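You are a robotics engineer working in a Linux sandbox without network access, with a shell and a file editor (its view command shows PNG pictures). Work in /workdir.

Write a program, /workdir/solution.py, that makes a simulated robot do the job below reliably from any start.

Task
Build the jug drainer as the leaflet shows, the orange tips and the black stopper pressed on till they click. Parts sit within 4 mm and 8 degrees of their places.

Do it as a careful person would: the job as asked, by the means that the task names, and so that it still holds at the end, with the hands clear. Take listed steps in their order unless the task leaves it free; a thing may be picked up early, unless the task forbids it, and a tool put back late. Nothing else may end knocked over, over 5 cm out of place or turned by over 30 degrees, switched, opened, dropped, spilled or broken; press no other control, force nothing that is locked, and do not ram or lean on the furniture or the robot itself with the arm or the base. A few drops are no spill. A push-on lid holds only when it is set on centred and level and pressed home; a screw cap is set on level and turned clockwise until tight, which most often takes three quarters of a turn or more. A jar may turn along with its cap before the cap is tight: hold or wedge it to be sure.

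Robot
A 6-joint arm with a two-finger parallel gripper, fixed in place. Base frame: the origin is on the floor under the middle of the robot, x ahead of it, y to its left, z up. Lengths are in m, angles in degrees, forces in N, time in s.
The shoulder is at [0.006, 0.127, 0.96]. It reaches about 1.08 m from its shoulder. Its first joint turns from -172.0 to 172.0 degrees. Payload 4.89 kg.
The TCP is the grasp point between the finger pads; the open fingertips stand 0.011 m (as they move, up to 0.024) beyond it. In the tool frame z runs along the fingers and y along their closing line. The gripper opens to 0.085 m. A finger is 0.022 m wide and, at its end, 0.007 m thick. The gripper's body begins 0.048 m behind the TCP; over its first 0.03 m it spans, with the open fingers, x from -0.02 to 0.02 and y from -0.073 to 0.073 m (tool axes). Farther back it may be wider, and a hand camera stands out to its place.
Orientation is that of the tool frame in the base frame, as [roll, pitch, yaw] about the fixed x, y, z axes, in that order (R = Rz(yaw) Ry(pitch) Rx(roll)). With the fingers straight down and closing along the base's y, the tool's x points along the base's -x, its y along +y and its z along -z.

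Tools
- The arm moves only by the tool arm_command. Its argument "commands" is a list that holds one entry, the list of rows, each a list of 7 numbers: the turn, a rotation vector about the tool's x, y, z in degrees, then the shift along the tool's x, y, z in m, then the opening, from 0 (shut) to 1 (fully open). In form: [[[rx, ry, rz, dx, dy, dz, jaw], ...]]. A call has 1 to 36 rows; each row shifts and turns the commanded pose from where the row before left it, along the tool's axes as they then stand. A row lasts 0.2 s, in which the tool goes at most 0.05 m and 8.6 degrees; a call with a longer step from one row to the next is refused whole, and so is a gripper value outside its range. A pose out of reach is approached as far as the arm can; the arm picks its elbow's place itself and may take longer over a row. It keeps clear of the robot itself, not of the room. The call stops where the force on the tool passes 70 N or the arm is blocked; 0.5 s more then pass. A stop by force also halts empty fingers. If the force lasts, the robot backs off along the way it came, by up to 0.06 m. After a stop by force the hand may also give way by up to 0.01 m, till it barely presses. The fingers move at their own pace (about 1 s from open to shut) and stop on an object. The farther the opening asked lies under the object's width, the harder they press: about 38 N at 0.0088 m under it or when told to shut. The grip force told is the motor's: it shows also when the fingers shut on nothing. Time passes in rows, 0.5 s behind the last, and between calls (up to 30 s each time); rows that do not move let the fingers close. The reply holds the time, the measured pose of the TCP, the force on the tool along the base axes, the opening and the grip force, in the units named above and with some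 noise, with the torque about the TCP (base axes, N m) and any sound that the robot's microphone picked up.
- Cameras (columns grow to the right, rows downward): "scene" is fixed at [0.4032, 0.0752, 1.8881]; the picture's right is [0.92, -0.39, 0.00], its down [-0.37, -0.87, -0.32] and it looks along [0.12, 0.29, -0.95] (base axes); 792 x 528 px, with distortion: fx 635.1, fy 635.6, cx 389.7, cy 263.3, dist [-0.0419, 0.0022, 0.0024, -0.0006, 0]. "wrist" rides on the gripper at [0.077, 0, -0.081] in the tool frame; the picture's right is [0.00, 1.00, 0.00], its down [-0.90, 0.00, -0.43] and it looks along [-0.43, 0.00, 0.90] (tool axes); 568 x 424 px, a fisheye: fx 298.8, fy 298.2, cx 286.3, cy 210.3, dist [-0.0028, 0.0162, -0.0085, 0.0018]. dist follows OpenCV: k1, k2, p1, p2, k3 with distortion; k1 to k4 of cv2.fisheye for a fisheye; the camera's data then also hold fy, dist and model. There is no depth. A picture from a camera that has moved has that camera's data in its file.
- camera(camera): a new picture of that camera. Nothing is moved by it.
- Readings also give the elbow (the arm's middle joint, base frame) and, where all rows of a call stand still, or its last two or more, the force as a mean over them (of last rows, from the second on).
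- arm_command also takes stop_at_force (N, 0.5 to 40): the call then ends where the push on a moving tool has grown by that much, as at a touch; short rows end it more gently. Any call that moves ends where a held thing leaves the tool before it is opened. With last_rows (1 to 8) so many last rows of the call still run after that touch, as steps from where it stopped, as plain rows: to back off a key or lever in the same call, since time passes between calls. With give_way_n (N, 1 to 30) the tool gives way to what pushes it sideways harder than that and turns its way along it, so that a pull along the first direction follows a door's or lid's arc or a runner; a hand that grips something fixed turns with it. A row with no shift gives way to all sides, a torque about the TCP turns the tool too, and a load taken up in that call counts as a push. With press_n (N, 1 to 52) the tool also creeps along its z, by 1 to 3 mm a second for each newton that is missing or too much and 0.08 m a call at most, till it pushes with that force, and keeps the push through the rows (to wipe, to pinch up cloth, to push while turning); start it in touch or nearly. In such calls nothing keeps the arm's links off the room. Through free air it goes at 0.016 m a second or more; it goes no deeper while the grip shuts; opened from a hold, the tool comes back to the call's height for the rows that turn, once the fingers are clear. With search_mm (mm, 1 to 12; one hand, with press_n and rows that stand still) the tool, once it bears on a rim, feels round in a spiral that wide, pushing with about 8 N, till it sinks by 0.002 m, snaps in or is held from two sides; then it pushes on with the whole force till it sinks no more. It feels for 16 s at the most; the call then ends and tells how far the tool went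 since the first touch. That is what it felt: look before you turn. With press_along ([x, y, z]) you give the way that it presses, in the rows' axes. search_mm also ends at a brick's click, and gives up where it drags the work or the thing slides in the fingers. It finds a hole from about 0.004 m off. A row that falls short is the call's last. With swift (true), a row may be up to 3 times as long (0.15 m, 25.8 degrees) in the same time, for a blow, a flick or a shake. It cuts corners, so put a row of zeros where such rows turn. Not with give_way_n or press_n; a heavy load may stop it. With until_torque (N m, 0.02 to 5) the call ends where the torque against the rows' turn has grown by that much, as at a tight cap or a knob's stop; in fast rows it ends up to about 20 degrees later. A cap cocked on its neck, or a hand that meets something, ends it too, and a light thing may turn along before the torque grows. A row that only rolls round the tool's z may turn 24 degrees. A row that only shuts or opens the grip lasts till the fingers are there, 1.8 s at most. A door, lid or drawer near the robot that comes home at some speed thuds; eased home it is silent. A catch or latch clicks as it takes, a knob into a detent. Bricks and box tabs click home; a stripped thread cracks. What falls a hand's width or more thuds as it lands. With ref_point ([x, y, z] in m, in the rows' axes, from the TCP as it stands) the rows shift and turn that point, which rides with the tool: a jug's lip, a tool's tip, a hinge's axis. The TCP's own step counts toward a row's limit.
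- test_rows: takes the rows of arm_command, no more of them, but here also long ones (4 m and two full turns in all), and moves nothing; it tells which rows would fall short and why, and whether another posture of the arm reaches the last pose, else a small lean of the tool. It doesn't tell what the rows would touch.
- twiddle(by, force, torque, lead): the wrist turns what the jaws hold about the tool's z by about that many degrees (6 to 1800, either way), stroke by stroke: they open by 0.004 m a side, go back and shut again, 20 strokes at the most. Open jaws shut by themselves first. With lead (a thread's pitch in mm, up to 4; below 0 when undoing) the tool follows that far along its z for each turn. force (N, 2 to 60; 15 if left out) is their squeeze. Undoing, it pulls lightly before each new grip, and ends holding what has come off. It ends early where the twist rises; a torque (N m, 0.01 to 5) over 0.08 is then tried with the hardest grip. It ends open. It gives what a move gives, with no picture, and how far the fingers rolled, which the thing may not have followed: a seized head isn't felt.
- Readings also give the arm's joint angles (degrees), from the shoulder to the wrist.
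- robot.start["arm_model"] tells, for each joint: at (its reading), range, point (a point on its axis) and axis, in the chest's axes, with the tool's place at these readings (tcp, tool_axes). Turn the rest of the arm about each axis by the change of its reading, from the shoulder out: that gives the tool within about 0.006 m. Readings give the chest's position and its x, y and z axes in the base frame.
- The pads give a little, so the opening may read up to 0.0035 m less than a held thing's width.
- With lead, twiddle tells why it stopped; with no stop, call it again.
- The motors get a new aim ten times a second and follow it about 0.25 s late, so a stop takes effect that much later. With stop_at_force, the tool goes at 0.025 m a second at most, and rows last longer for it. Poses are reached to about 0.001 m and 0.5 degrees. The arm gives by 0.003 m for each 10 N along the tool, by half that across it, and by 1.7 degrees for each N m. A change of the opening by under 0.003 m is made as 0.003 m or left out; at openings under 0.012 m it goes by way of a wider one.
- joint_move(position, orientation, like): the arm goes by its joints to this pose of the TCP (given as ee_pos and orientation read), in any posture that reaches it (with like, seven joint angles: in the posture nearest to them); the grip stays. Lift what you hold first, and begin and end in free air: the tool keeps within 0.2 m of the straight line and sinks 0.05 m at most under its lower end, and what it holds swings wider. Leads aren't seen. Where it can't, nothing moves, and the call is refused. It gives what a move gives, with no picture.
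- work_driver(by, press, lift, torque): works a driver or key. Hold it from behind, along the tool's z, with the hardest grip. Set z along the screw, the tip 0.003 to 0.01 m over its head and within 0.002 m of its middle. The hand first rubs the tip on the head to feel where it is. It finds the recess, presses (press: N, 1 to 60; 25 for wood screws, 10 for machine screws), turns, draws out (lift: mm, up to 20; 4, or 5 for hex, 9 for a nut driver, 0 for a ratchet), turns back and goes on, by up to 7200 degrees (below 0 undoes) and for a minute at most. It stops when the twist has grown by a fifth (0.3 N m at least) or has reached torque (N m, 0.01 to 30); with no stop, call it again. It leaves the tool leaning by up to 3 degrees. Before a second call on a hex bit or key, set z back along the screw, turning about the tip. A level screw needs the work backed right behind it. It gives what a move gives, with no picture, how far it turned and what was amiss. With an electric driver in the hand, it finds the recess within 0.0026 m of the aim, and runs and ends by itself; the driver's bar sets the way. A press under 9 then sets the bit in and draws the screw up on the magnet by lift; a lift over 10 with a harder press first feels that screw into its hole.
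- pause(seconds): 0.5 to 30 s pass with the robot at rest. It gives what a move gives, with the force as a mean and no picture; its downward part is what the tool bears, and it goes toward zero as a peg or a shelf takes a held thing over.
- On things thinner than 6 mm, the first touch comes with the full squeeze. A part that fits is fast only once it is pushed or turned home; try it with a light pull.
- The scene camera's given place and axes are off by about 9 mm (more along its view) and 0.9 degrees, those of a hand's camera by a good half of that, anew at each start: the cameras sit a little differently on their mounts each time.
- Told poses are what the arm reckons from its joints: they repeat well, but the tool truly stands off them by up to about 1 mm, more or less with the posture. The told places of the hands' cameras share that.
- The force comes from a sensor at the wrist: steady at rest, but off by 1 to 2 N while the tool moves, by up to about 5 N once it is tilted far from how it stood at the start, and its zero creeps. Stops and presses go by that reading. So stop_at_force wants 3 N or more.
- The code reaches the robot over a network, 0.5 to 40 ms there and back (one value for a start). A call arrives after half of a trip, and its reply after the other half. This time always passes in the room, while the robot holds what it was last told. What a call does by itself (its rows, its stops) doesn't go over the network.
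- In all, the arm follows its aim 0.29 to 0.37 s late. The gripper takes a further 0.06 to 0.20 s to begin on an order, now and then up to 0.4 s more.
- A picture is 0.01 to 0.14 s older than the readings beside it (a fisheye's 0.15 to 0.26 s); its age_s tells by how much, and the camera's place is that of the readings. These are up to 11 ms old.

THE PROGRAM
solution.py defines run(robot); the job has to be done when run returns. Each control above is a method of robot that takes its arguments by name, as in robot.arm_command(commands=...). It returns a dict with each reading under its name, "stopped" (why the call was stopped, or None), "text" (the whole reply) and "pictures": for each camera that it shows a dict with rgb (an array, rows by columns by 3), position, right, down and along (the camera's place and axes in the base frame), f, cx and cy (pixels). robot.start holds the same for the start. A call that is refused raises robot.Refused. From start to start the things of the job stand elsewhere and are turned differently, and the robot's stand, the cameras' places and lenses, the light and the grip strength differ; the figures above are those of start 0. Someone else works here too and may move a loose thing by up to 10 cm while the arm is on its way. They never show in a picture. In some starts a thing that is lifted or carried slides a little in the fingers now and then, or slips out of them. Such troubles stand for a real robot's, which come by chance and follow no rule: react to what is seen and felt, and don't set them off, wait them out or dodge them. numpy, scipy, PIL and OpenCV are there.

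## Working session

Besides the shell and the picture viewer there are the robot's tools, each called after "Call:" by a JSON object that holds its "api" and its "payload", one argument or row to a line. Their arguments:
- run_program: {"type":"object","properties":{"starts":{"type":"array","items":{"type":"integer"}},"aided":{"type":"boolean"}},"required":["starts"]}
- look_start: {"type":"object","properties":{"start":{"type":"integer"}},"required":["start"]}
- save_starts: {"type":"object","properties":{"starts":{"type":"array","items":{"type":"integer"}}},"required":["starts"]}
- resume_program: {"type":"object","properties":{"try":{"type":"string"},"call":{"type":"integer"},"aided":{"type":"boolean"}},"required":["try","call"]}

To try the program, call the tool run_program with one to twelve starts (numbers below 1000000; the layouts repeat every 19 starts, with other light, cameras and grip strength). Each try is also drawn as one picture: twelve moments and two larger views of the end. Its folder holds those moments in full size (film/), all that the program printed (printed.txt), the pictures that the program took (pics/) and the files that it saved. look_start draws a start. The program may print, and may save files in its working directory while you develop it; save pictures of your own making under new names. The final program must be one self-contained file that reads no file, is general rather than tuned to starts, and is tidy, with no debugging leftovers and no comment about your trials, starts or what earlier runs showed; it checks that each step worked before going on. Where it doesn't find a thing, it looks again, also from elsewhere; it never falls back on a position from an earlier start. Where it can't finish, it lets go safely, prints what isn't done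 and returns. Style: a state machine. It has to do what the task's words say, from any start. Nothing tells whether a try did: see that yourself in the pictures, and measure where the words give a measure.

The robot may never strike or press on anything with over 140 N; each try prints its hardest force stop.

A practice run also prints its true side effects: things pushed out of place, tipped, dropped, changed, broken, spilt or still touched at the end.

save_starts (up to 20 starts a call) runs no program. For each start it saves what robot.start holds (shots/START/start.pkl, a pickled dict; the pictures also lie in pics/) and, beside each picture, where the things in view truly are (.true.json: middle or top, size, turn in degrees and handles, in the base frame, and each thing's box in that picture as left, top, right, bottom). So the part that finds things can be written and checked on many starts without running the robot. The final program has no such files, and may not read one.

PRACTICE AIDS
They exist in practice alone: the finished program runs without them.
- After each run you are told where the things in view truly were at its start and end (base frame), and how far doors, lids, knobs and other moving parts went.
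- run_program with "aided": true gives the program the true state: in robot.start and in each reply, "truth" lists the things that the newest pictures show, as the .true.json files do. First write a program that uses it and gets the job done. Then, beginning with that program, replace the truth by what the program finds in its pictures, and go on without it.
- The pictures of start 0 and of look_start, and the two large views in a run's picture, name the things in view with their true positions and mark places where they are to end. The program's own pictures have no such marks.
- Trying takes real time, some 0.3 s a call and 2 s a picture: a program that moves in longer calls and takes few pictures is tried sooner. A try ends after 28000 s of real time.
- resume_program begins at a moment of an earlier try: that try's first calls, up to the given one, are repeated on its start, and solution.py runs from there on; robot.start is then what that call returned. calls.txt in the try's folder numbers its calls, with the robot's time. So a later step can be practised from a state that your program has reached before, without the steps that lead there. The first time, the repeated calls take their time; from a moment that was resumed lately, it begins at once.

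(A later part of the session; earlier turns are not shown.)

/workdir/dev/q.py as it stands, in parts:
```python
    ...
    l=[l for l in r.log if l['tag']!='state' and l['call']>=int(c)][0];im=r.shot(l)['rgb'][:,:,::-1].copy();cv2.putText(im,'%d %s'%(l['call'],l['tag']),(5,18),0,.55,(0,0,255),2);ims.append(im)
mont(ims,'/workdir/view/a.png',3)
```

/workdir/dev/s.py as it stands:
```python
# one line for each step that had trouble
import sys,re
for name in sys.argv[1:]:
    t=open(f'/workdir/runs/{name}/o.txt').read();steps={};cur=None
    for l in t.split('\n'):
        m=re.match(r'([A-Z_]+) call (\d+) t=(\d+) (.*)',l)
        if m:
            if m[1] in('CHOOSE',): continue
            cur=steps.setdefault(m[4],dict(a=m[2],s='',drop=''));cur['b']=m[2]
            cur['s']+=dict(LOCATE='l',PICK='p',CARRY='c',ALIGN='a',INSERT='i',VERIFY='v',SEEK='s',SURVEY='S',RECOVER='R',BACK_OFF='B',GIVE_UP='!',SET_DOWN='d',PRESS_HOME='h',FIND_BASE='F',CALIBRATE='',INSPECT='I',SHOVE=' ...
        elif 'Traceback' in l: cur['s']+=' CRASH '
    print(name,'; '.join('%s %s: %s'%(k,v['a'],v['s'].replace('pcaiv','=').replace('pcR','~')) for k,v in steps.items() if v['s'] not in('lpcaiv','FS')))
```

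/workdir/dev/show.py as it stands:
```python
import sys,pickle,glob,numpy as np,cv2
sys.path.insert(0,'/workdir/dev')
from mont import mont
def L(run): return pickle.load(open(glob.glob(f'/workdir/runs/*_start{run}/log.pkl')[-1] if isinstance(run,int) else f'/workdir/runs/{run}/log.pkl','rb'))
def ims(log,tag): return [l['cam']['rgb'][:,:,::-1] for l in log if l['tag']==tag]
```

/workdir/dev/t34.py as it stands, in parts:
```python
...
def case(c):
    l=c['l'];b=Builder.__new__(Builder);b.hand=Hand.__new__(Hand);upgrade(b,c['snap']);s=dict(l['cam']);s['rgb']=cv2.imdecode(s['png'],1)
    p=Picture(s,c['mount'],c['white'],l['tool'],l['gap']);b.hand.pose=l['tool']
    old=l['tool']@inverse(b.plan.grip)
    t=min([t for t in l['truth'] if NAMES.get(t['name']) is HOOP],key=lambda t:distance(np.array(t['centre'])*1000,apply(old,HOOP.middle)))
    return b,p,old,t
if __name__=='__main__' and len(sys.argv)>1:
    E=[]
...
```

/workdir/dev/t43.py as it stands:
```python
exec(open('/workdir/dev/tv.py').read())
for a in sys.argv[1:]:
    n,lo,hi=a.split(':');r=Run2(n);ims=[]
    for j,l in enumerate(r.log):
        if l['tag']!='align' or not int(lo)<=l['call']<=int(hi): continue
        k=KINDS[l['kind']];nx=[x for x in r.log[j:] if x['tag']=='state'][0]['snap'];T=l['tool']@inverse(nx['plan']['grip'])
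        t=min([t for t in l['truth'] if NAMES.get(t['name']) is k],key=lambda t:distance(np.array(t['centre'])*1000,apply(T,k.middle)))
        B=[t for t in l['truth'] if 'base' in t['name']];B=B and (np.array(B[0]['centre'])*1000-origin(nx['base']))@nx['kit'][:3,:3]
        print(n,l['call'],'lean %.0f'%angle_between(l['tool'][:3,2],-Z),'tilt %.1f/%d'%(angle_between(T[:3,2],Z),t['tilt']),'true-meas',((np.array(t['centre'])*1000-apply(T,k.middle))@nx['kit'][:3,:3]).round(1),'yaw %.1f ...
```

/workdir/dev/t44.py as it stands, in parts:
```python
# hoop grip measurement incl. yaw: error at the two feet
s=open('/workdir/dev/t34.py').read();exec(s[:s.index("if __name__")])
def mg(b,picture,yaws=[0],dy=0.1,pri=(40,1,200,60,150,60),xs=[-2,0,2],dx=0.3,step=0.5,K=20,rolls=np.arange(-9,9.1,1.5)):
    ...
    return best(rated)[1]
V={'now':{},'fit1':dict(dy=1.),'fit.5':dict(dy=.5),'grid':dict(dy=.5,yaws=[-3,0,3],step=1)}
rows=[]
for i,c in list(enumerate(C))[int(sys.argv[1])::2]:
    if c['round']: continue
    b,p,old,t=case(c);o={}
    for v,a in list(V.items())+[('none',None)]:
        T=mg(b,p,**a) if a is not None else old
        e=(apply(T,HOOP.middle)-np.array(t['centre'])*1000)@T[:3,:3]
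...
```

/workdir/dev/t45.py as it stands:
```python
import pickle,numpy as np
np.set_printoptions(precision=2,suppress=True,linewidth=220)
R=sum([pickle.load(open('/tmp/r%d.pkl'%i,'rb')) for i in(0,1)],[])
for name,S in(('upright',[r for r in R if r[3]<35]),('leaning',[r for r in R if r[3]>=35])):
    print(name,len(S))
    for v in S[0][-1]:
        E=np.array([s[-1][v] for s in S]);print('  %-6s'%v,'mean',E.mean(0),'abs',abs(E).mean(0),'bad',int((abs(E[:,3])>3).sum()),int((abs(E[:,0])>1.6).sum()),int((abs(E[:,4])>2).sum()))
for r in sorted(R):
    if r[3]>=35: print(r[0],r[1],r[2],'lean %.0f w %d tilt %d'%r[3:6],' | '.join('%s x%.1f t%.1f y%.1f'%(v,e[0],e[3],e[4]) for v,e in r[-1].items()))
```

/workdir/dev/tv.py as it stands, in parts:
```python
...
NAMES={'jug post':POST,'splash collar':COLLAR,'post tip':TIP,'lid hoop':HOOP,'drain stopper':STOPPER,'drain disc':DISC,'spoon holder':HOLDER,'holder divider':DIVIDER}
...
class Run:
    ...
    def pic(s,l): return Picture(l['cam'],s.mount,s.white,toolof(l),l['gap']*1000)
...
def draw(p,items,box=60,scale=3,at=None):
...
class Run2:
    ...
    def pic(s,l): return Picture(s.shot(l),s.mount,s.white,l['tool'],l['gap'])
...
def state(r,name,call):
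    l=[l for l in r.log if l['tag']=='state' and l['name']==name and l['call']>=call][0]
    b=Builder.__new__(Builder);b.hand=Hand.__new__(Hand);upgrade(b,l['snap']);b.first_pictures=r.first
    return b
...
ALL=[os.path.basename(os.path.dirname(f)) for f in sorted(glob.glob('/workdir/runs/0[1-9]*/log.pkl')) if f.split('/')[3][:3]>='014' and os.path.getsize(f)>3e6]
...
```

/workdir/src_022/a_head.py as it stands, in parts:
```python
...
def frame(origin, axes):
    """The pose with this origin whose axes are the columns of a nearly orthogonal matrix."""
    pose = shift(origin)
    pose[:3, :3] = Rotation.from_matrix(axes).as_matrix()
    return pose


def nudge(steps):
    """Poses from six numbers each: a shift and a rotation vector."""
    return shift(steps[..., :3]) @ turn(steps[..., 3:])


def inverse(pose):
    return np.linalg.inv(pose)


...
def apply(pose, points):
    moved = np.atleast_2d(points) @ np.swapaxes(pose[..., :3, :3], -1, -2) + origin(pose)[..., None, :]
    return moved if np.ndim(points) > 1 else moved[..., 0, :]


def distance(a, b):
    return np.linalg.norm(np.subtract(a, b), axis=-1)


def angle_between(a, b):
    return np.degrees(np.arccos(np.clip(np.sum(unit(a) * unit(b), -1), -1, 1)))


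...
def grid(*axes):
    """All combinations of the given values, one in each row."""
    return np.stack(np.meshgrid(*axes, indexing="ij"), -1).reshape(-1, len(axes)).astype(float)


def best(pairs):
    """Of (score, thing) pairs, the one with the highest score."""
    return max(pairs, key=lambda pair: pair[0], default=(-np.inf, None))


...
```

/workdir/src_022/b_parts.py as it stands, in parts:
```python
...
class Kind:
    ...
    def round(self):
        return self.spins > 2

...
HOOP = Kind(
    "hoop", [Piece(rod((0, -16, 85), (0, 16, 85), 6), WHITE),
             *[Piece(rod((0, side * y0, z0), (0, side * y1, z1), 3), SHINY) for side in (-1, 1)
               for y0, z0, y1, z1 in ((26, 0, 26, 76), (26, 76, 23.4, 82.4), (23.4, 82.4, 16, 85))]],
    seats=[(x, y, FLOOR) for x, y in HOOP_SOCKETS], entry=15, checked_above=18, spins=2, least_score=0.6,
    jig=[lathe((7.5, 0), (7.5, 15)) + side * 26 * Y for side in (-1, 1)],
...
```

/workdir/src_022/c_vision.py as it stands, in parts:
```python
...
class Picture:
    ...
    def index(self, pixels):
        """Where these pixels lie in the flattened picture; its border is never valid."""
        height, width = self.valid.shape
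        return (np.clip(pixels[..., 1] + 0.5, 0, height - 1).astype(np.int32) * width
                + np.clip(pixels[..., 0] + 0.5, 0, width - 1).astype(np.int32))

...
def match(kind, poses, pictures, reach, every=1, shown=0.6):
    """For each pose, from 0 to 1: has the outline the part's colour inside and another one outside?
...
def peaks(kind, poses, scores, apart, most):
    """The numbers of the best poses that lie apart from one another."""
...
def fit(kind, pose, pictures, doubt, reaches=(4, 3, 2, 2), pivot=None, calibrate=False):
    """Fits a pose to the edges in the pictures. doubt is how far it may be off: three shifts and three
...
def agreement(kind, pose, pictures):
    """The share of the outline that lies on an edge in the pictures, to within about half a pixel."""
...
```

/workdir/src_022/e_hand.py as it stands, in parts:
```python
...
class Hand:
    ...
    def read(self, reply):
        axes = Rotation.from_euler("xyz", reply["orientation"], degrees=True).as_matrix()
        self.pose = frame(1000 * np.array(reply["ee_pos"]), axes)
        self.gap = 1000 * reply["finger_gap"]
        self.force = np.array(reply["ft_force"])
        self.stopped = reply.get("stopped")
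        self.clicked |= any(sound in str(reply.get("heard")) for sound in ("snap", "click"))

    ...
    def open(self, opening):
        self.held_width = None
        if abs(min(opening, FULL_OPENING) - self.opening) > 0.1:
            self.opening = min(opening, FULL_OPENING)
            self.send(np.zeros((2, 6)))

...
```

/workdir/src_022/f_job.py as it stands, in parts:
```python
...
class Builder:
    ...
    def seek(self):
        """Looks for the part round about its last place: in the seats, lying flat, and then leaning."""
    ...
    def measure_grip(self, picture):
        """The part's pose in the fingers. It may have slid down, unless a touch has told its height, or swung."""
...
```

```bash
cd /workdir; export OMP_NUM_THREADS=1 OPENBLAS_NUM_THREADS=1; cat dev/mont.py | head -30; cat > dev/t46.py <<'EOF'
s=open('/workdir/dev/t34.py').read();exec(s[:s.index("if __name__")])
ims=[]
for a in sys.argv[1:]:
    n,call=a.split(':');c=[c for c in C if c['run']==n and c['l']['call']==int(call)][0]
    b,p,old,t=case(c);T=b.measure_grip(p)
    ims.append(draw(p,[(HOOP,T)],box=130,scale=2))
cv2.imwrite('/workdir/view/a.png',np.vstack([np.hstack(ims[i:i+3]) for i in range(0,len(ims),3)]))
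EOF
python dev/t46.py 023_start67:374 023_start67:380 023_start67:534 023_start61:489 015_start24:932 020_start52:827
```

```text
import cv2,numpy as np,sys
def mont(files,out,cols=2,scale=1.0,gain=False):
    ims=[]
    for f in files:
        im=cv2.imread(f) if isinstance(f,str) else f
        if gain: im=np.clip(im*(230/np.percentile(im,99)),0,255).astype(np.uint8)
        if scale!=1: im=cv2.resize(im,None,fx=scale,fy=scale,interpolation=cv2.INTER_AREA if scale<1 else cv2.INTER_CUBIC)
        ims.append(im)
    h=max(i.shape[0] for i in ims);w=max(i.shape[1] for i in ims)
    rows=(len(ims)+cols-1)//cols
    M=np.zeros((rows*h,cols*w,3),np.uint8)
    for k,i in enumerate(ims):
        M[k//cols*h:k//cols*h+i.shape[0],k%cols*w:k%cols*w+i.shape[1]]=i
    cv2.imwrite(out,M)
```

View /workdir/view/a.png

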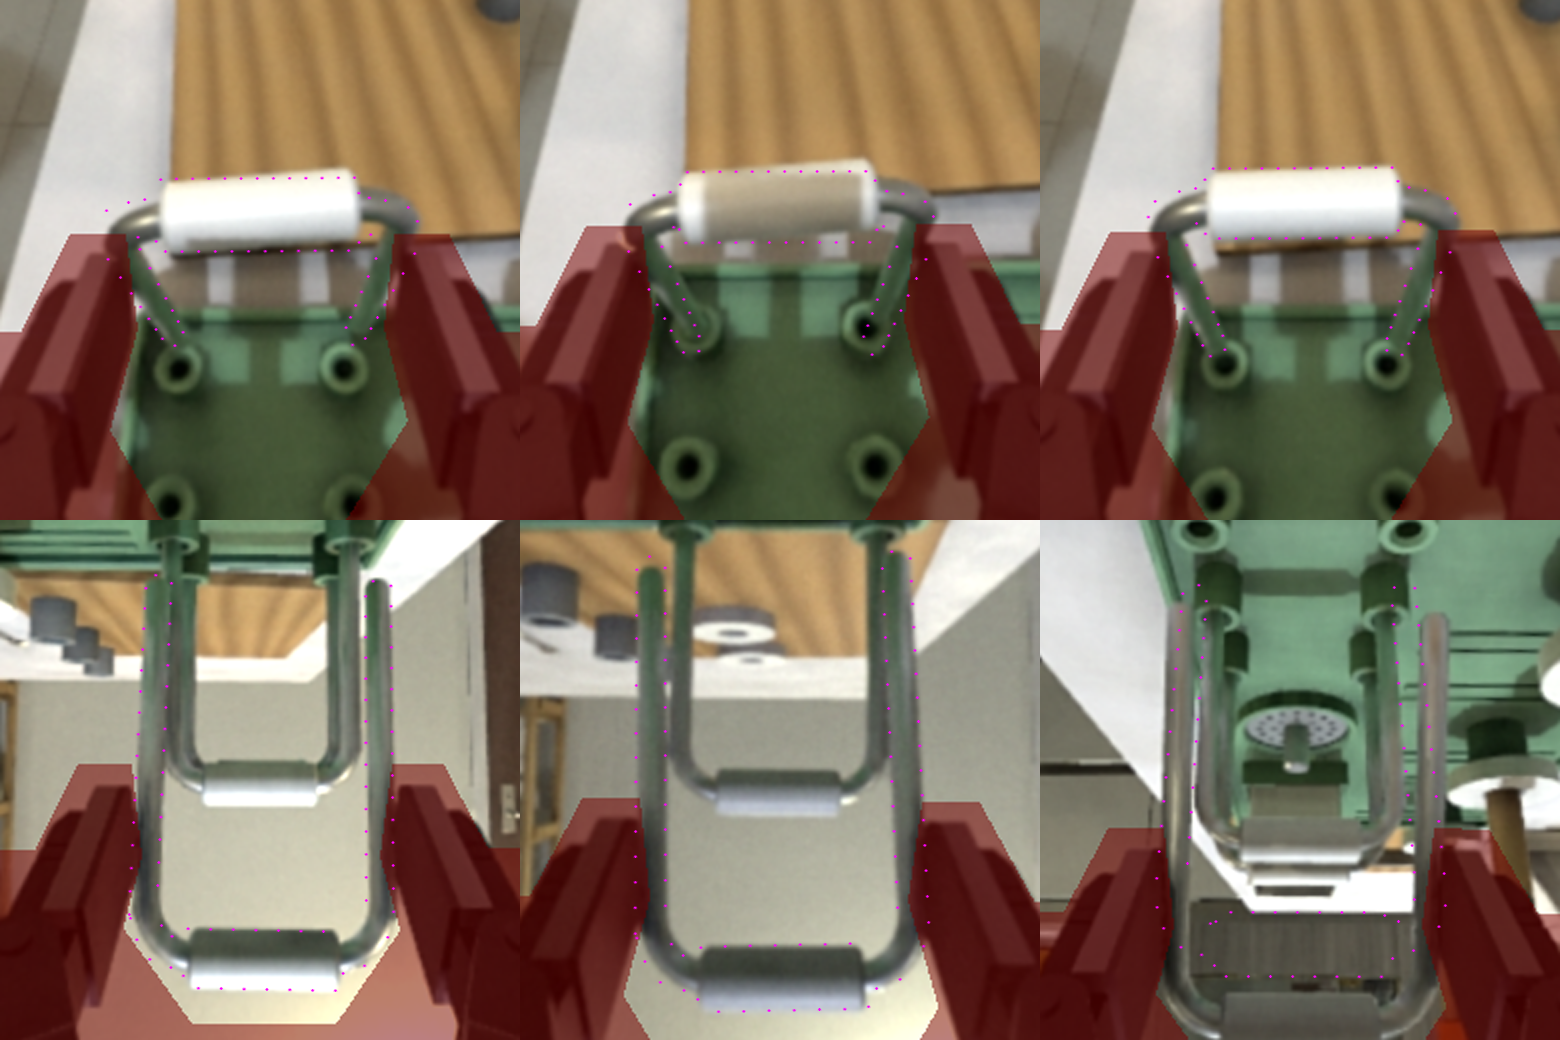

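```bash
cd /workdir; export OMP_NUM_THREADS=1 OPENBLAS_NUM_THREADS=1; python dev/v.py 023_start61 484 530 | cut -c1-200; python dev/v.py 023_start67 530 575 | cut -c1-200; python dev/t43.py 023_start61:484:530 023_start67:370:400 023_start67:530:575 023_start67:785:795 023_start66:465:475
```

```text
hoop 2: |CARRY485 |ALIGN488 slip [-2. -0.2 -0.5] [0.6 4.5 -1. ] goal z 797.4 |INSER492 F z 808.7 |ALIGN494 slip [-1.8 -0.3 -0.5] [0.5 4.1 -0.8] goal z 797.2 |INSER496 F z 808.9 F z 812.0 F z 808.4 F z
hoop 2: |INSPE525

hoop 0: |CARRY530 |ALIGN533 slip [0.2 0. 0. ] [0.1 0.4 0.2] goal z 795.5 |INSER535 F z 808.3 |ALIGN537 slip [-0. 0. 0.2] [0.2 1.7 0.4] goal z 795.2 |INSER539 F z 807.7 F z 807.7 F z 810.6 F z 810.3 F 
hoop 0: |LOCAT571 [-158.3 -57.1 66.5] tilt 5 ERR [2. 1.9 1.3]/ 4 |VERIF575 [-157.9 -59.5 65.5] tilt 7 ERR [0.6 -0.2 0.4]/ 4 seat 0
023_start61 489 lean 60 tilt 4.5/3 true-meas [-0.4 -0.3  0.2] yaw 137.3/-41.0 base -42.6 base true-meas [-0.4  0.7] foot [-85.5 -55.6  54.6]
023_start61 491 lean 56 tilt 0.3/1 true-meas [-0.9  0.6 -0.3] yaw 137.4/-41.0 base -42.6 base true-meas [-0.4  0.7] foot [-81.  -53.6  43.9]
023_start61 495 lean 55 tilt 0.6/2 true-meas [-0.8  0.2 -0.6] yaw 137.5/-41.0 base -42.6 base true-meas [-0.1  0.8] foot [-80.4 -54.5  44.2]
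023_start61 511 lean 56 tilt 1.2/0 true-meas [-0.7  0.  -0.2] yaw 137.7/-41.0 base -42.6 base true-meas [0.  0.7] foot [-77.1 -55.5  44.8]
023_start61 513 lean 55 tilt 0.2/1 true-meas [-1.6  0.4 -0.1] yaw 137.2/-41.0 base -42.6 base true-meas [0.  0.7] foot [-81.6 -55.   44.7]
023_start67 374 lean 60 tilt 5.0/4 true-meas [-1.5  0.3  4.4] yaw -43.3/141.0 base -43.2 base true-meas [-0.1 -0.2] foot [-160.   -53.5   51.4]
023_start67 376 lean 56 tilt 1.2/1 true-meas [-1.2  0.5  4.4] yaw -43.2/141.0 base -43.2 base true-meas [-0.1 -0.2] foot [-155.9  -54.1   39.2]
023_start67 380 lean 55 tilt 0.8/2 true-meas [-1.8  0.5 -0.5] yaw -43.2/141.0 base -43.2 base true-meas [ 0.  -0.3] foot [-153.7  -54.1   44.2]
023_start67 396 lean 56 tilt 0.6/1 true-meas [-1.1  0.5 -0.2] yaw -43.1/141.0 base -43.1 base true-meas [ 0.1 -0.4] foot [-161.   -54.8   44.8]
023_start67 398 lean 56 tilt 0.7/1 true-meas [-1.3  0.1  0.1] yaw -43.1/141.0 base -43.1 base true-meas [ 0.1 -0.4] foot [-154.5  -55.3   44.5]
023_start67 534 lean 60 tilt 0.3/0 true-meas [-0.9 -0.1 -0.4] yaw -43.0/139.0 base -43.2 base true-meas [-0.3 -0.1] foot [-154.3  -54.2   57. ]
023_start67 538 lean 61 tilt 1.2/0 true-meas [-1.1 -0.1  0.1] yaw -43.0/139.0 base -43.2 base true-meas [-0.2 -0.1] foot [-154.2  -54.6   43.6]
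023_start67 554 lean 62 tilt 1.3/2 true-meas [-0.6  0.  -0.3] yaw -43.3/138.0 base -43.2 base true-meas [-0.3 -0.3] foot [-161.5  -53.9   43.9]
023_start67 556 lean 60 tilt 0.5/0 true-meas [-0.4  0.2 -0.8] yaw -42.8/139.0 base -43.2 base true-meas [-0.3 -0.3] foot [-154.7  -54.6   43.4]
023_start67 789 lean 60 tilt 0.4/2 true-meas [ 0.1  0.4 -1.1] yaw -42.5/137.0 base -42.4 base true-meas [-0.2 -0.9] foot [-80.7 -56.7  53.8]
023_start66 469 lean 45 tilt 1.4/2 true-meas [-1.  -0.6 -3.4] yaw -45.2/-46.0 base -45.3 base true-meas [-0.5 -0.6] foot [-159.2  -53.3   56.8]
```

```bash
cd /workdir; export OMP_NUM_THREADS=1 OPENBLAS_NUM_THREADS=1; python - <<'EOF'
s=open('dev/t44.py').read()
a=s.index("V={'now'");b=s.index("rows=[]")
s=s[:a]+'''def mg2(b,picture,yaws=[-4,-2,0,2,4],doubt=[0.3,0.1,0.5,0.5,1.1,1],rs=(2,2,2),py=60,K=8,w=2):
    self=b;hand, kind = self.hand, self.kind
    pivot = frame(apply(hand.pose, 10 * Z), np.c_[hand.across, np.cross(Z, hand.across), Z])
    slides = [0] if self.insertions else np.arange(-18, 2, 1.5)
    slips = grid([-2,0,2], [0], slides, np.arange(-9,9.1,1.5), np.arange(-15, 15.1, .5), [0])
    pri=(40,1,200,60,150,py)
    P=lambda slips:pivot @ nudge(slips) @ inverse(pivot) @ hand.pose @ inverse(self.plan.grip)
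    doubts = (abs(slips) / pri).sum(1)
    poses = P(slips)
    scores = match(kind, poses, [picture], 1.5, shown=0.15) - doubts
    slips=(slips[[*peaks(kind, poses, scores, 1.2, 20), doubts.argmin()]][:,None]+grid([-1,0,1],[0],[-1,0,1] if not self.insertions else [0],[-1.5,0,1.5],[-1,0,1],yaws)).reshape(-1,6)
    doubts = (abs(slips) / pri).sum(1)
    poses = P(slips)
    scores = match(kind, poses, [picture], 1., shown=0.15) - doubts
    rated = []
    for number in [*peaks(kind, poses, scores, 1.2, 20), *np.argsort(-scores)[:K], doubts.argmin()]:
        pose = fit(kind, poses[number], [picture], doubt, rs, pivot)
        rated.append((scores[number] + w * (agreement(kind, pose, [picture]) - doubts[number]), pose))
    return best(rated)[1]
V={'now':(mg,{}),'fit3':(mg,dict(dy=3.)),'two':(mg2,{}),'two3':(mg2,dict(py=200,doubt=[0.3,0.1,0.5,1,1.1,2]))}
'''+s[b:]
s=s.replace("T=mg(b,p,**a) if","T=a[0](b,p,**a[1]) if").replace("if c['round']: continue","if c['round'] or (angle_between(c['l']['tool'][:3,2],-Z)<35 and i%4>1): continue")
open('dev/t44.py','w').write(s)
EOF
(time python dev/t44.py 0) 2>&1 | tail -4 & python dev/t44.py 1; wait; python dev/t45.py
```

```text
real	1m21.718s
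user	1m20.221s
sys	0m0.521s
upright 62
  now    mean [-0.04  0.07  0.51  0.2  -0.09] abs [0.57 0.34 0.79 0.57 0.42] bad 0 2 1
  fit3   mean [-0.04  0.06  0.55  0.19  0.16] abs [0.59 0.34 0.8  0.59 0.69] bad 1 3 4
  two    mean [-0.13  0.06  0.66  0.21  0.06] abs [0.59 0.34 0.9  0.59 0.49] bad 0 4 1
  two3   mean [-0.07  0.05  0.59  0.21  0.12] abs [0.61 0.34 0.83 0.57 0.61] bad 0 3 2
  none   mean [ 0.07  0.02  0.82 -0.32 -0.09] abs [0.75 0.34 0.98 0.56 0.43] bad 0 4 1
leaning 40
  now    mean [ 1.38 -0.07 -0.46 -2.65 -0.63] abs [1.83 0.37 1.72 3.39 1.61] bad 8 12 11
  fit3   mean [ 1.46 -0.07 -0.43 -2.69 -0.39] abs [1.83 0.4  1.78 3.34 1.15] bad 7 11 7
  two    mean [ 1.4  -0.07 -0.76 -2.88 -0.44] abs [1.78 0.44 2.13 3.46 1.11] bad 9 7 6
  two3   mean [ 1.32 -0.05 -0.81 -2.51 -0.17] abs [1.89 0.43 2.15 3.26 1.25] bad 8 9 7
  none   mean [ 1.55 -0.11 -0.13 -5.21 -0.63] abs [2.46 0.47 1.66 5.27 1.62] bad 16 17 13
014_start2 490 0 lean 60 w 58 tilt 2 now x0.3 t-1.1 y0.1 | fit3 x0.3 t-1.0 y0.1 | two x0.3 t-1.1 y0.1 | two3 x0.3 t-1.0 y0.2 | none x1.0 t-1.8 y0.1
015_start23 622 0 lean 53 w 58 tilt 6 now x-3.5 t-3.9 y0.0 | fit3 x-3.3 t-3.5 y0.7 | two x-3.3 t-3.5 y0.5 | two3 x-3.3 t-3.0 y1.0 | none x-3.5 t-5.8 y0.0
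015_start23 628 1 lean 53 w 58 tilt 5 now x0.0 t1.2 y0.1 | fit3 x0.1 t1.3 y0.2 | two x-0.2 t1.2 y0.2 | two3 x-0.2 t1.1 y0.0 | none x-1.2 t-4.6 y0.1
015_start24 932 0 lean 60 w 58 tilt 2 now x-1.1 t0.7 y-5.5 | fit3 x-1.0 t0.9 y-4.6 | two x-0.6 t0.2 y-4.6 | two3 x-1.0 t0.8 y-4.4 | none x-2.2 t-1.7 y-5.5
015_start24 936 1 lean 60 w 58 tilt 2 now x-0.5 t-0.0 y-5.4 | fit3 x-0.4 t0.2 y-4.7 | two x-0.9 t0.5 y-5.1 | two3 x-0.9 t0.6 y-4.8 | none x-2.6 t-1.8 y-5.4
017_start42 411 0 lean 45 w 58 tilt 7 now x-0.7 t1.0 y-0.4 | fit3 x-0.7 t1.5 y-0.4 | two x-0.7 t1.4 y-0.4 | two3 x-0.3 t0.3 y-0.4 | none x-4.7 t-6.9 y-0.3
017_start43 406 0 lean 53 w 58 tilt 1 now x0.9 t-0.2 y0.7 | fit3 x0.8 t-0.2 y0.2 | two x0.8 t-0.5 y0.1 | two3 x0.8 t-0.6 y0.0 | none x0.8 t-0.7 y0.7
020_start50 563 0 lean 60 w 58 tilt 3 now x-0.9 t0.0 y1.3 | fit3 x1.7 t0.4 y-0.1 | two x1.7 t-0.3 y-0.4 | two3 x1.8 t0.0 y-0.4 | none x1.8 t-2.9 y1.3
020_start50 698 0 lean 60 w 58 tilt 3 now x0.9 t-1.0 y0.8 | fit3 x0.8 t-1.4 y0.2 | two x0.9 t-1.0 y0.1 | two3 x0.9 t-1.6 y-0.0 | none x1.4 t-2.6 y0.9
020_start50 737 0 lean 52 w 58 tilt 2 now x1.8 t-1.8 y-2.0 | fit3 x1.3 t-1.0 y-0.6 | two x1.2 t-1.1 y-0.8 | two3 x1.2 t-1.0 y-0.7 | none x1.5 t-1.9 y-2.0
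020_start50 745 1 lean 57 w 58 tilt 6 now x3.1 t-2.9 y-2.0 | fit3 x1.9 t-0.2 y-0.8 | two x1.9 t-0.2 y-0.9 | two3 x1.9 t-0.3 y-0.9 | none x3.6 t-5.7 y-2.0
020_start50 816 0 lean 53 w 58 tilt 1 now x2.0 t0.1 y0.6 | fit3 x1.0 t0.2 y-0.2 | two x0.9 t0.2 y-0.1 | two3 x0.9 t0.5 y-0.1 | none x0.9 t-0.9 y0.6
020_start51 416 0 lean 45 w 58 tilt 0 now x1.4 t0.4 y0.0 | fit3 x1.1 t0.7 y-0.4 | two x1.0 t0.8 y-0.4 | two3 x1.0 t0.8 y-0.3 | none x1.6 t0.4 y0.1
020_start51 422 1 lean 48 w 58 tilt 4 now x1.7 t-1.1 y0.6 | fit3 x1.7 t-1.1 y0.2 | two x1.6 t-1.0 y0.2 | two3 x1.5 t-1.0 y0.1 | none x2.9 t-3.9 y0.6
020_start51 428 2 lean 49 w 58 tilt 6 now x2.6 t-2.9 y-0.0 | fit3 x2.6 t-2.9 y0.5 | two x0.7 t-0.3 y-0.7 | two3 x0.7 t-0.2 y-0.7 | none x3.8 t-5.6 y-0.1
020_start51 565 0 lean 53 w 58 tilt 1 now x1.1 t0.5 y1.4 | fit3 x1.1 t0.5 y0.5 | two x1.1 t0.2 y0.7 | two3 x1.1 t0.8 y0.5 | none x1.6 t-1.0 y1.4
020_start51 573 1 lean 52 w 58 tilt 3 now x1.8 t-0.7 y0.4 | fit3 x1.4 t-0.8 y-0.7 | two x1.4 t-0.7 y-0.5 | two3 x1.4 t-0.4 y-0.4 | none x1.9 t-3.0 y0.5
020_start52 478 0 lean 60 w 58 tilt 2 now x0.3 t-0.2 y0.6 | fit3 x0.2 t-0.4 y-0.1 | two x0.2 t-0.4 y0.0 | two3 x0.2 t-0.6 y-0.1 | none x0.7 t-1.8 y0.7
020_start52 827 0 lean 45 w 58 tilt 21 now x1.0 t-17.5 y3.7 | fit3 x1.0 t-17.5 y3.3 | two x0.8 t-16.3 y3.8 | two3 x0.5 t-17.7 y4.4 | none x0.4 t-20.9 y3.7
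020_start52 831 1 lean 45 w 58 tilt 21 now x1.2 t-18.7 y2.2 | fit3 x1.2 t-18.7 y1.4 | two x1.2 t-18.7 y2.0 | two3 x-3.3 t-5.7 y5.6 | none x1.5 t-20.8 y2.2
020_start52 837 2 lean 45 w 58 tilt 21 now x0.7 t-18.8 y0.5 | fit3 x0.7 t-18.8 y1.1 | two x0.7 t-18.8 y0.4 | two3 x0.3 t-17.7 y4.6 | none x1.5 t-21.0 y0.5
020_start52 873 0 lean 53 w 58 tilt 17 now x9.3 t-12.9 y0.4 | fit3 x9.5 t-13.1 y-1.5 | two x10.9 t-15.6 y-0.0 | two3 x10.8 t-15.6 y-1.6 | none x11.3 t-16.7 y0.4
020_start52 877 1 lean 53 w 58 tilt 20 now x11.1 t-16.1 y1.3 | fit3 x11.1 t-16.2 y2.3 | two x13.7 t-17.9 y0.4 | two3 x12.7 t-19.6 y0.1 | none x12.7 t-19.9 y1.3
020_start52 881 2 lean 53 w 58 tilt 20 now x9.7 t-13.9 y0.7 | fit3 x13.4 t-17.6 y-1.3 | two x11.7 t-18.6 y0.7 | two3 x13.7 t-19.3 y-1.8 | none x12.2 t-19.9 y0.8
020_start52 919 0 lean 60 w 58 tilt 10 now x0.7 t0.9 y2.7 | fit3 x0.7 t0.9 y3.0 | two x1.2 t1.9 y3.0 | two3 x1.2 t1.9 y3.0 | none x7.4 t-9.8 y2.7
020_start53 495 0 lean 53 w 58 tilt 4 now x1.2 t-0.2 y-1.7 | fit3 x1.3 t-0.2 y-1.4 | two x1.2 t0.3 y-2.0 | two3 x1.3 t0.5 y-1.5 | none x0.2 t-3.8 y-1.8
020_start53 503 1 lean 54 w 58 tilt 6 now x0.6 t-1.6 y-1.3 | fit3 x0.6 t-1.5 y-1.4 | two x-0.1 t-3.4 y-1.0 | two3 x-0.3 t-4.0 y-1.3 | none x-0.8 t-5.8 y-1.3
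020_start53 563 0 lean 38 w 58 tilt 1 now x0.5 t0.6 y-2.5 | fit3 x0.5 t0.3 y-0.8 | two x0.4 t0.2 y-1.2 | two3 x0.5 t0.4 y-1.0 | none x0.1 t-0.8 y-2.5
020_start53 567 1 lean 37 w 58 tilt 1 now x0.1 t-0.4 y-1.6 | fit3 x0.2 t-0.4 y-1.7 | two x0.2 t-0.4 y-1.6 | two3 x0.8 t0.0 y-1.8 | none x-0.0 t-0.9 y-1.6
023_start61 489 0 lean 60 w 58 tilt 3 now x-0.5 t0.6 y-1.6 | fit3 x-0.5 t0.4 y0.9 | two x-0.6 t-0.2 y0.6 | two3 x-0.6 t0.0 y1.0 | none x-1.4 t-2.9 y-1.7
023_start61 495 1 lean 55 w 58 tilt 2 now x-0.7 t-1.6 y-1.5 | fit3 x-0.6 t-1.5 y-0.3 | two x-0.6 t-1.5 y-0.5 | two3 x-0.6 t-1.4 y-0.2 | none x-0.7 t-1.8 y-1.5
023_start61 511 2 lean 56 w 58 tilt 0 now x-0.7 t1.6 y-1.3 | fit3 x-0.7 t1.4 y0.3 | two x-0.7 t1.6 y-0.0 | two3 x-0.7 t1.5 y0.3 | none x-0.9 t0.5 y-1.3
023_start66 469 0 lean 45 w 58 tilt 2 now x1.8 t1.1 y0.8 | fit3 x1.7 t1.2 y0.4 | two x0.6 t-0.6 y0.4 | two3 x0.6 t-0.6 y0.3 | none x1.2 t-1.8 y0.8
023_start67 374 0 lean 60 w 58 tilt 4 now x1.6 t-0.3 y-4.3 | fit3 x3.0 t-1.8 y-0.6 | two x3.0 t-3.2 y-0.4 | two3 x3.1 t-3.4 y0.4 | none x2.8 t-3.9 y-4.3
023_start67 380 1 lean 55 w 58 tilt 2 now x3.1 t3.3 y-4.2 | fit3 x2.1 t0.9 y-3.2 | two x1.1 t-0.9 y-3.9 | two3 x2.0 t2.9 y0.0 | none x1.9 t-1.8 y-4.2
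023_start67 396 2 lean 56 w 58 tilt 1 now x1.3 t1.1 y-4.1 | fit3 x1.4 t1.2 y-3.4 | two x1.4 t1.1 y-3.5 | two3 x1.4 t1.1 y-3.4 | none x1.4 t-0.8 y-4.1
023_start67 534 0 lean 60 w 58 tilt 0 now x0.7 t0.4 y-2.0 | fit3 x0.7 t0.4 y-1.5 | two x0.7 t0.4 y-1.6 | two3 x0.6 t0.7 y-1.4 | none x0.6 t0.2 y-2.1
023_start67 538 1 lean 61 w 58 tilt 0 now x1.0 t1.1 y-2.0 | fit3 x0.7 t0.7 y-0.7 | two x0.8 t0.9 y-1.1 | two3 x0.7 t1.0 y-0.7 | none x0.6 t0.1 y-2.0
023_start67 554 2 lean 62 w 58 tilt 2 now x0.7 t-1.2 y-1.3 | fit3 x0.3 t-0.7 y-0.0 | two x0.3 t-0.5 y-0.2 | two3 x0.3 t-0.5 y-0.1 | none x0.9 t-1.7 y-1.3
023_start67 789 0 lean 60 w 58 tilt 2 now x-0.1 t-1.6 y0.5 | fit3 x-0.1 t0.1 y-0.6 | two x-0.0 t0.5 y-0.1 | two3 x-0.1 t-0.2 y-0.5 | none x-0.2 t-1.9 y0.5
```

```bash
cd /workdir; export OMP_NUM_THREADS=1 OPENBLAS_NUM_THREADS=1; python dev/s.py 023_start62 023_start63 023_start67; python dev/v.py 023_start63 330 700 | cut -c1-700 | head -60
```

```text
023_start62 collar 0 125: l~sl=I; collar 1 185: l~sl=I; stopper 0 440: l~slh; drain disc 0 479: l~sl=I; divider 0 565: l~slplslslslsSSSlslslsSS!
023_start63 collar 0 127: l~sl=I; hoop 0 333: l~sSlsSl=I; hoop 1 446: l~sSSlsSlslpIlslpIlpIlslslpIlslslpIlslslsls!
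023_start67 post 2 98: l~sl=I; hoop 0 331: l~slpcaiaiaiRslslpBIlpBIlpBIlpdIlpcaiaiaiRslvI; hoop 1 586: l~sSl=I; hoop 2 665: SSSSlpdl=I; drain disc 0 832: lplsl=I; divider 0 912: l~slpBIlpIl=I

hoop 0: |LOCAT333 [241.6 -68.4 54.5] tilt 0 ERR [0.3 -0.1 1.6]/ 0 |PICK337 c0.3T w 58 lean 0->0 gap 57.6 [0. 0. 66.2] |CARRY344 DROPPED at [156.4 -64.8 123.8] EXC Slipped err [485.4 337.7 834.9] self.carry_to(shift((self.kind.entry - self.kind.let_go + 20) * Z) @ s |RECOV346 |SEEK349
hoop 0: |SURVE357
hoop 0: |LOCAT378 [-106.7 187. 42.3] tilt 5 ERR [-114.8 256.6 28.4]/ 90 |SEEK382
hoop 0: |SURVE389
hoop 0: |LOCAT410 [301.9 -70.2 54.5] tilt 1 ERR [-0.7 -0.2 1.6]/ 0 |PICK414 c0.3T w 58 lean 1->0 gap 57.6 [0. -0. 64.1] |CARRY421 |ALIGN424 slip [-2.3 -0. 0.8] [0.3 0.8 0. ] goal z 794.4 |INSER428 F z 795.0 > 430 {P8, } {} [-1.4, -1.9, 7.1] z 794.9 |VERIF433 [-155.1 -53.9 65.1] tilt 1 ERR [-1. -0. 1.2]/ 0 seat 0
hoop 0: |INSPE439
hoop 1: |LOCAT446 [361.5 -70.1 54.5] tilt 1 ERR [0.2 0.4 1.6]/ 0 |PICK450 c0.3T w 58 lean 1->0 gap 57.6 [-0. -0. 65.3] |CARRY457 DROPPED at [-118.3 -55.3 122. ] EXC Slipped err [294.5 535.4 833.1] self.carry_to(shift((self.kind.entry - self.kind.let_go + 20) * Z) @ s |RECOV459 |SEEK462
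hoop 1: |SURVE470
hoop 1: |SURVE491
hoop 1: |LOCAT513 [-116.3 184.2 47.4] tilt 5 ERR [169.3 163.3 -1.5]/ 54 |SEEK517
hoop 1: |SURVE524
hoop 1: |LOCAT545 [431.8 154.6 48.2] tilt 3 ERR [250. -140.8 34.3]/ 90 |SEEK549 [566.7 189.7 44.6] tilt 32 ERR [371.3 -209.4 30.7]/ 90
hoop 1: |LOCAT556 [571.9 189.5 52. ] tilt 145 ERR [374.9 -213.1 38.1]/ 90 |PICK560 F z 837.6 c13.7F w 6 lean 42->27 gap 18.8 [1.8 26. -3. ]
hoop 1: |INSPE567
hoop 1: |LOCAT577 [571.9 189.5 52. ] tilt 145 ERR [374.9 -213.1 38.1]/ 90 |SEEK583 [600.3 190.3 46.4] tilt 37 ERR [395.9 -232.3 32.5]/ 90
hoop 1: |LOCAT590 [600. 187.1 45.1] tilt 33 ERR [393.5 -234.4 31.2]/ 90 |PICK594 F z 826.4 c4.6T w 58 lean 55->23 gap 71.2 [-2.2 0. 76.4]
hoop 1: |INSPE602
hoop 1: |LOCAT613 [603.1 188.9 51.6] tilt 28 ERR [396.9 -235.2 37.7]/ 90 |PICK617 F z 817.1 c4.2T w 58 lean 58->30 gap 71.2 [4.4 0. 78.7]
hoop 1: |INSPE626
hoop 1: |LOCAT637 [603.1 188.9 51.6] tilt 28 ERR [396.9 -235.2 37.7]/ 90 |SEEK641 [598.8 202.6 42.2] tilt 39 ERR [403.4 -222.4 28.3]/ 90
hoop 1: |LOCAT648 [598.8 202.6 42.2] tilt 39 ERR [403.4 -222.4 28.3]/ 90 |SEEK652 [626.1 196.5 44.4] tilt 32 ERR [418.8 -245.7 30.5]/ 90
hoop 1: |LOCAT659 [628.5 194.2 46.5] tilt 30 ERR [418.9 -249. 32.6]/ 90 |PICK663 F z 819.3 c4.6T w 58 lean 60->30 gap 71.2 [-4.4 0. 78.7]
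hoop 1: |INSPE671
hoop 1: |LOCAT681 [628.5 194.2 46.5] tilt 30 ERR [418.9 -249. 32.6]/ 90 |SEEK685 [590.1 173.8 46. ] tilt 9 ERR [377.2 -237. 32.1]/ 90
hoop 1: |LOCAT692 [590.1 173.8 46. ] tilt 9 ERR [377.2 -237. 32.1]/ 90 |SEEK696 [621.7 129.6 42.2] tilt 170 ERR [369.1 -290.8 28.3]/ 90
```

```bash
cd /workdir; export OMP_NUM_THREADS=1 OPENBLAS_NUM_THREADS=1; cat dev/p.py; python - <<'EOF'
exec(open('/workdir/dev/tv.py').read())
r=Run2('023_start63')
print([(l['call'],l['tag']) for l in r.log if l['tag']=='seek'][:15])
EOF
python dev/p.py 023_start63 353 355 357 466 468 470
```

```text
# show logged pictures: run call1 call2 ...
exec(open('/workdir/dev/tv.py').read())
r=Run2(sys.argv[1]);ims=[]
for c in sys.argv[2:]:
    l=[l for l in r.log if l['tag']!='state' and l['call']>=int(c)][0]
    im=r.shot(l)['rgb'][:,:,::-1].copy();cv2.putText(im,'%d %s'%(l['call'],l['tag']),(5,18),0,.6,(0,0,255),2);ims.append(cv2.resize(im,(568,424)))
while len(ims)%2: ims.append(ims[0]*0)
cv2.imwrite('/workdir/view/a.png',np.vstack([np.hstack(ims[i:i+2]) for i in range(0,len(ims),2)]))
[(148, 'seek'), (151, 'seek'), (153, 'seek'), (353, 'seek'), (355, 'seek'), (357, 'seek'), (385, 'seek'), (387, 'seek'), (389, 'seek'), (466, 'seek'), (468, 'seek'), (470, 'seek'), (520, 'seek'), (522, 'seek'), (524, 'seek')]
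```

View /workdir/view/a.png

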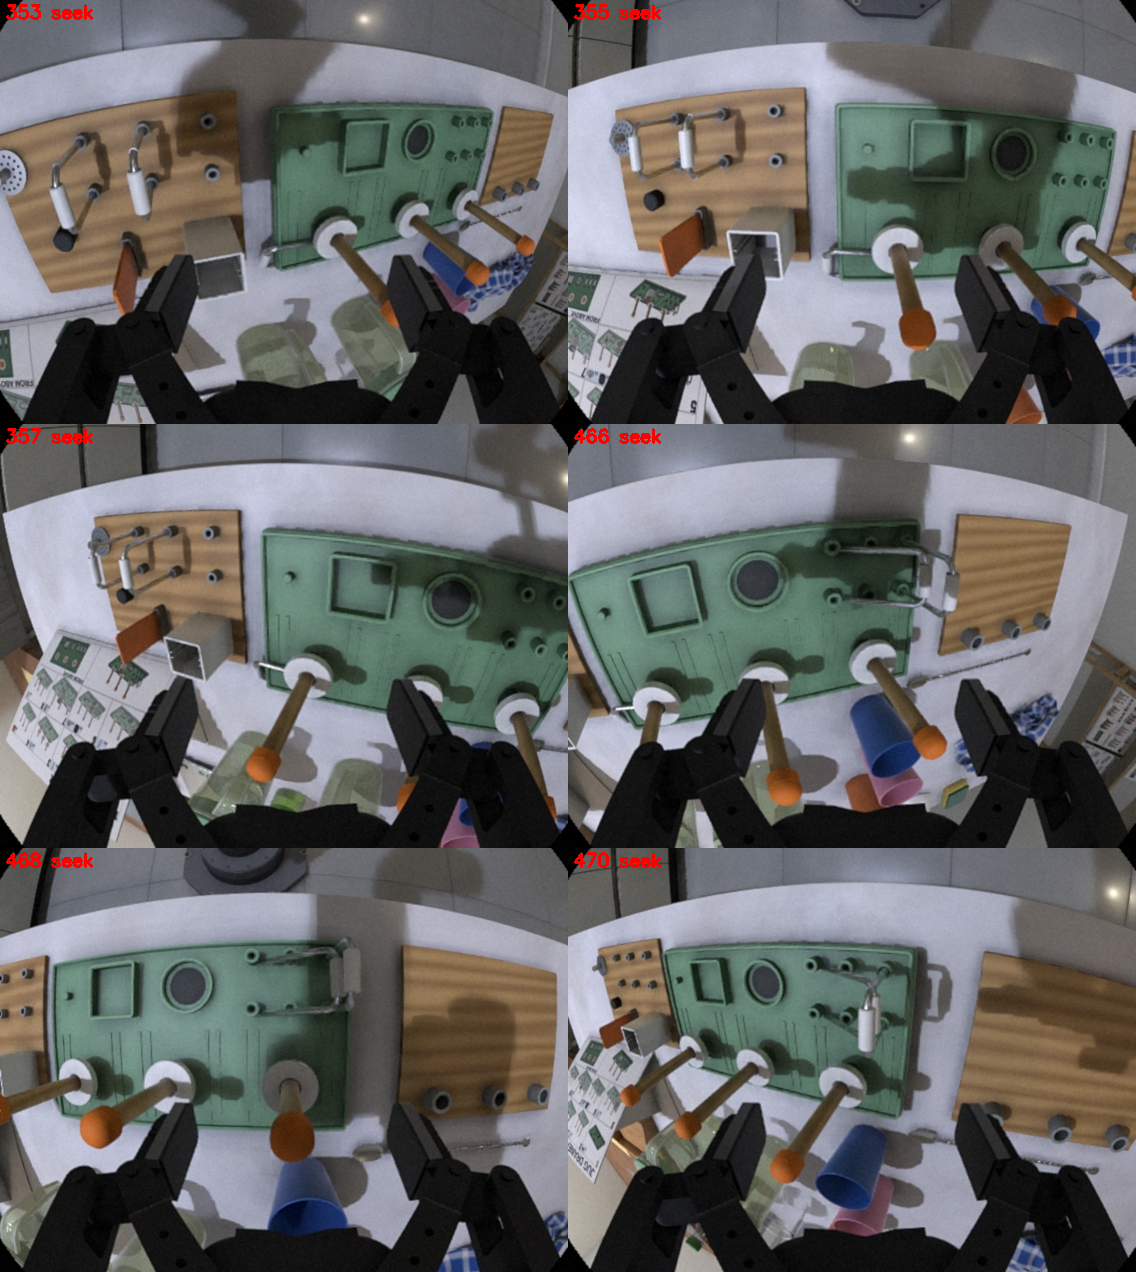

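```bash
cd /workdir; export OMP_NUM_THREADS=1 OPENBLAS_NUM_THREADS=1; cat > dev/t47.py <<'EOF'
# cache seek cases (first seek after each drop) for quick replays
exec(open('/workdir/dev/tv.py').read())
C=[]
for name in ALL:
    r=Run2(name);S=[l for l in r.log if l['tag']=='state']
    for p,s,n in zip(S,S[1:],S[2:]):
        if s['name']!='seek' or p['name']!='recover': continue
        ls=[l for l in r.log if l['tag']=='seek' and s['call']<l['call']<=n['call']][:3]
        if len(ls)==3: C.append((name,s['call'],s['snap']['kind']))
print(len(C));pickle.dump(C,open('/tmp/seekcases.pkl','wb'))
from collections import Counter
print(Counter(c[2] for c in C));print(sorted({c[0] for c in C}))
EOF
python dev/t47.py
```

```text
148
Counter({'hoop': 31, 'collar': 27, 'post': 22, 'orange tip': 21, 'drain disc': 16, 'spoon holder': 12, 'stopper': 11, 'divider': 8})
['014_start1', '014_start2', '014_start7', '015_start20', '015_start21', '015_start23', '015_start24', '015_start25', '015_start26', '015_start27', '017_start40', '017_start41', '017_start42', '017_start43', '017_start44', '017_start45', '017_start46', '020_start49', '020_start50', '020_start51', '020_start52', '020_start53', '022_start55', '023_start61', '023_start62', '023_start63', '023_start64', '023_start65', '023_start66', '023_start67']
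```

```bash
cd /workdir; export OMP_NUM_THREADS=1 OPENBLAS_NUM_THREADS=1; cat > dev/t48.py <<'EOF'
# t48.py part out kinds... : replay cached seek cases
exec(open('/workdir/dev/tv.py').read())
C=[c for c in pickle.load(open('/tmp/seekcases.pkl','rb')) if len(sys.argv)<4 or c[2].split()[-1] in sys.argv[3:]]
C=C[:len(C)//2] if sys.argv[1]=='0' else C[len(C)//2:]
out=open('/tmp/%s_%s.txt'%(sys.argv[2],sys.argv[1]),'w');r=None
def tru(ls,k,near):
    c=[t for l in ls for t in l['truth'] or [] if NAMES.get(t['name']) is k]
    return min(c,key=lambda t:distance(np.array(t['centre'])*1000,near)) if c else None
for name,call,_ in C:
    if r is None or r.name!=name: r=Run2(name)
    ls=[l for l in r.log if l['tag']=='seek' and call<l['call']][:3];b=state(r,'seek',call);ps=[r.pic(l) for l in ls];it=iter(ps)
    b.look_at=lambda *a,**k:next(it);b.rise_clear=lambda:0;t0=time.time();k=b.kind;part=b.part;was=part.middle
    if part.source is None: part.source=np.zeros(3)
    nxt=b.seek().__name__;K=inverse(b.kit)
    if part.pose is None: print(name,call,k.name,'NOT FOUND; truth',[(apply(K,np.array(t['centre'])*1000).round().tolist(),t['tilt']) for t in ls[1]['truth'] if NAMES.get(t['name']) is k],'from',apply(K,was).round(),'%.0fs'%(time.time()-t0),flush=True,file=out);continue
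    t=tru(ls,k,part.middle);e=t and distance(part.middle,np.array(t['centre'])*1000)
    print(name,call,k.name,apply(K,part.middle).round(),'tilt %.0f'%angle_between(part.pose[:3,2],Z),t and '/%d err %.0f'%(t['tilt'],e),'%.0fs'%(time.time()-t0),'' if t and e<6 else '<<<<',flush=True,file=out)
EOF
(time python dev/t48.py 0 base) 2>&1 | tail -4 & python dev/t48.py 1 base; wait; cat /tmp/base_?.txt | grep -E '<<<<|NOT'; cat /tmp/base_?.txt | wc -l
```

```text
real	3m5.874s
user	3m1.484s
sys	0m1.134s
015_start20 895 stopper [528.  18.   6.] tilt 179 None 1s <<<<
015_start21 270 orange tip [ 87. 114.  18.] tilt 21 /163 err 9 2s <<<<
015_start21 729 orange tip [-157.   58.   37.] tilt 176 /0 err 6 1s <<<<
015_start21 1565 stopper [434. -87.  16.] tilt 176 None 1s <<<<
015_start21 1639 drain disc [-49.  63.  44.] tilt 174 /0 err 1982 3s <<<<
015_start23 1165 stopper [ 426. -102.   18.] tilt 178 None 1s <<<<
015_start23 1283 drain disc [  27. -179.   40.] tilt 70 /132 err 2280 6s <<<<
015_start24 1037 stopper [341. -39.  20.] tilt 90 None 1s <<<<
015_start24 1174 drain disc [185. -60.  28.] tilt 122 /42 err 17 2s <<<<
015_start25 482 hoop [-73. -54.  37.] tilt 104 /113 err 6 3s <<<<
015_start26 588 stopper [260. -66.  18.] tilt 179 None 2s <<<<
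015_start26 756 drain disc [283. -36.  11.] tilt 154 /21 err 19 2s <<<<
017_start40 407 stopper [445. -96.  16.] tilt 179 None 1s <<<<
017_start43 505 stopper [141. -70.  32.] tilt 90 None 2s <<<<
017_start45 519 stopper [311. -70.  19.] tilt 1 None 2s <<<<
017_start46 283 orange tip [-177.  122.    6.] tilt 172 /96 err 6 2s <<<<
020_start50 628 hoop [ 93. -36.  32.] tilt 98 /111 err 7 3s <<<<
020_start51 650 stopper [151. -52.  32.] tilt 6 None 1s <<<<
020_start53 415 hoop [160. -64.  19.] tilt 99 /137 err 19 2s <<<<
022_start55 425 stopper [ 290. -161.   10.] tilt 91 None 2s <<<<
023_start61 600 spoon holder [ 86. -47.  69.] tilt 13 /0 err 6 0s <<<<
023_start62 461 stopper [148. -53.  30.] tilt 2 None 0s <<<<
023_start62 581 divider [352.  75.  56.] tilt 9 /100 err 33 2s <<<<
023_start63 349 hoop NOT FOUND; truth [([362.0, -71.0, 53.0], 0), ([302.0, -70.0, 53.0], 0), ([154.0, 82.0, 14.0], 90)] from [157. -65. 103.] 11s
023_start63 462 hoop NOT FOUND; truth [([-125.0, -51.0, 49.0], 54), ([-158.0, -54.0, 64.0], 5), ([154.0, 82.0, 14.0], 90)] from [-118.  -55.  102.] 12s
023_start67 404 hoop [-243.   93.   42.] tilt 131 /89 err 82 12s <<<<
023_start67 602 hoop NOT FOUND; truth [([350.0, -76.0, 53.0], 0), ([49.0, -110.0, 21.0], 105), ([-158.0, -60.0, 65.0], 4)] from [ 15. -62. 102.] 14s
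148
```

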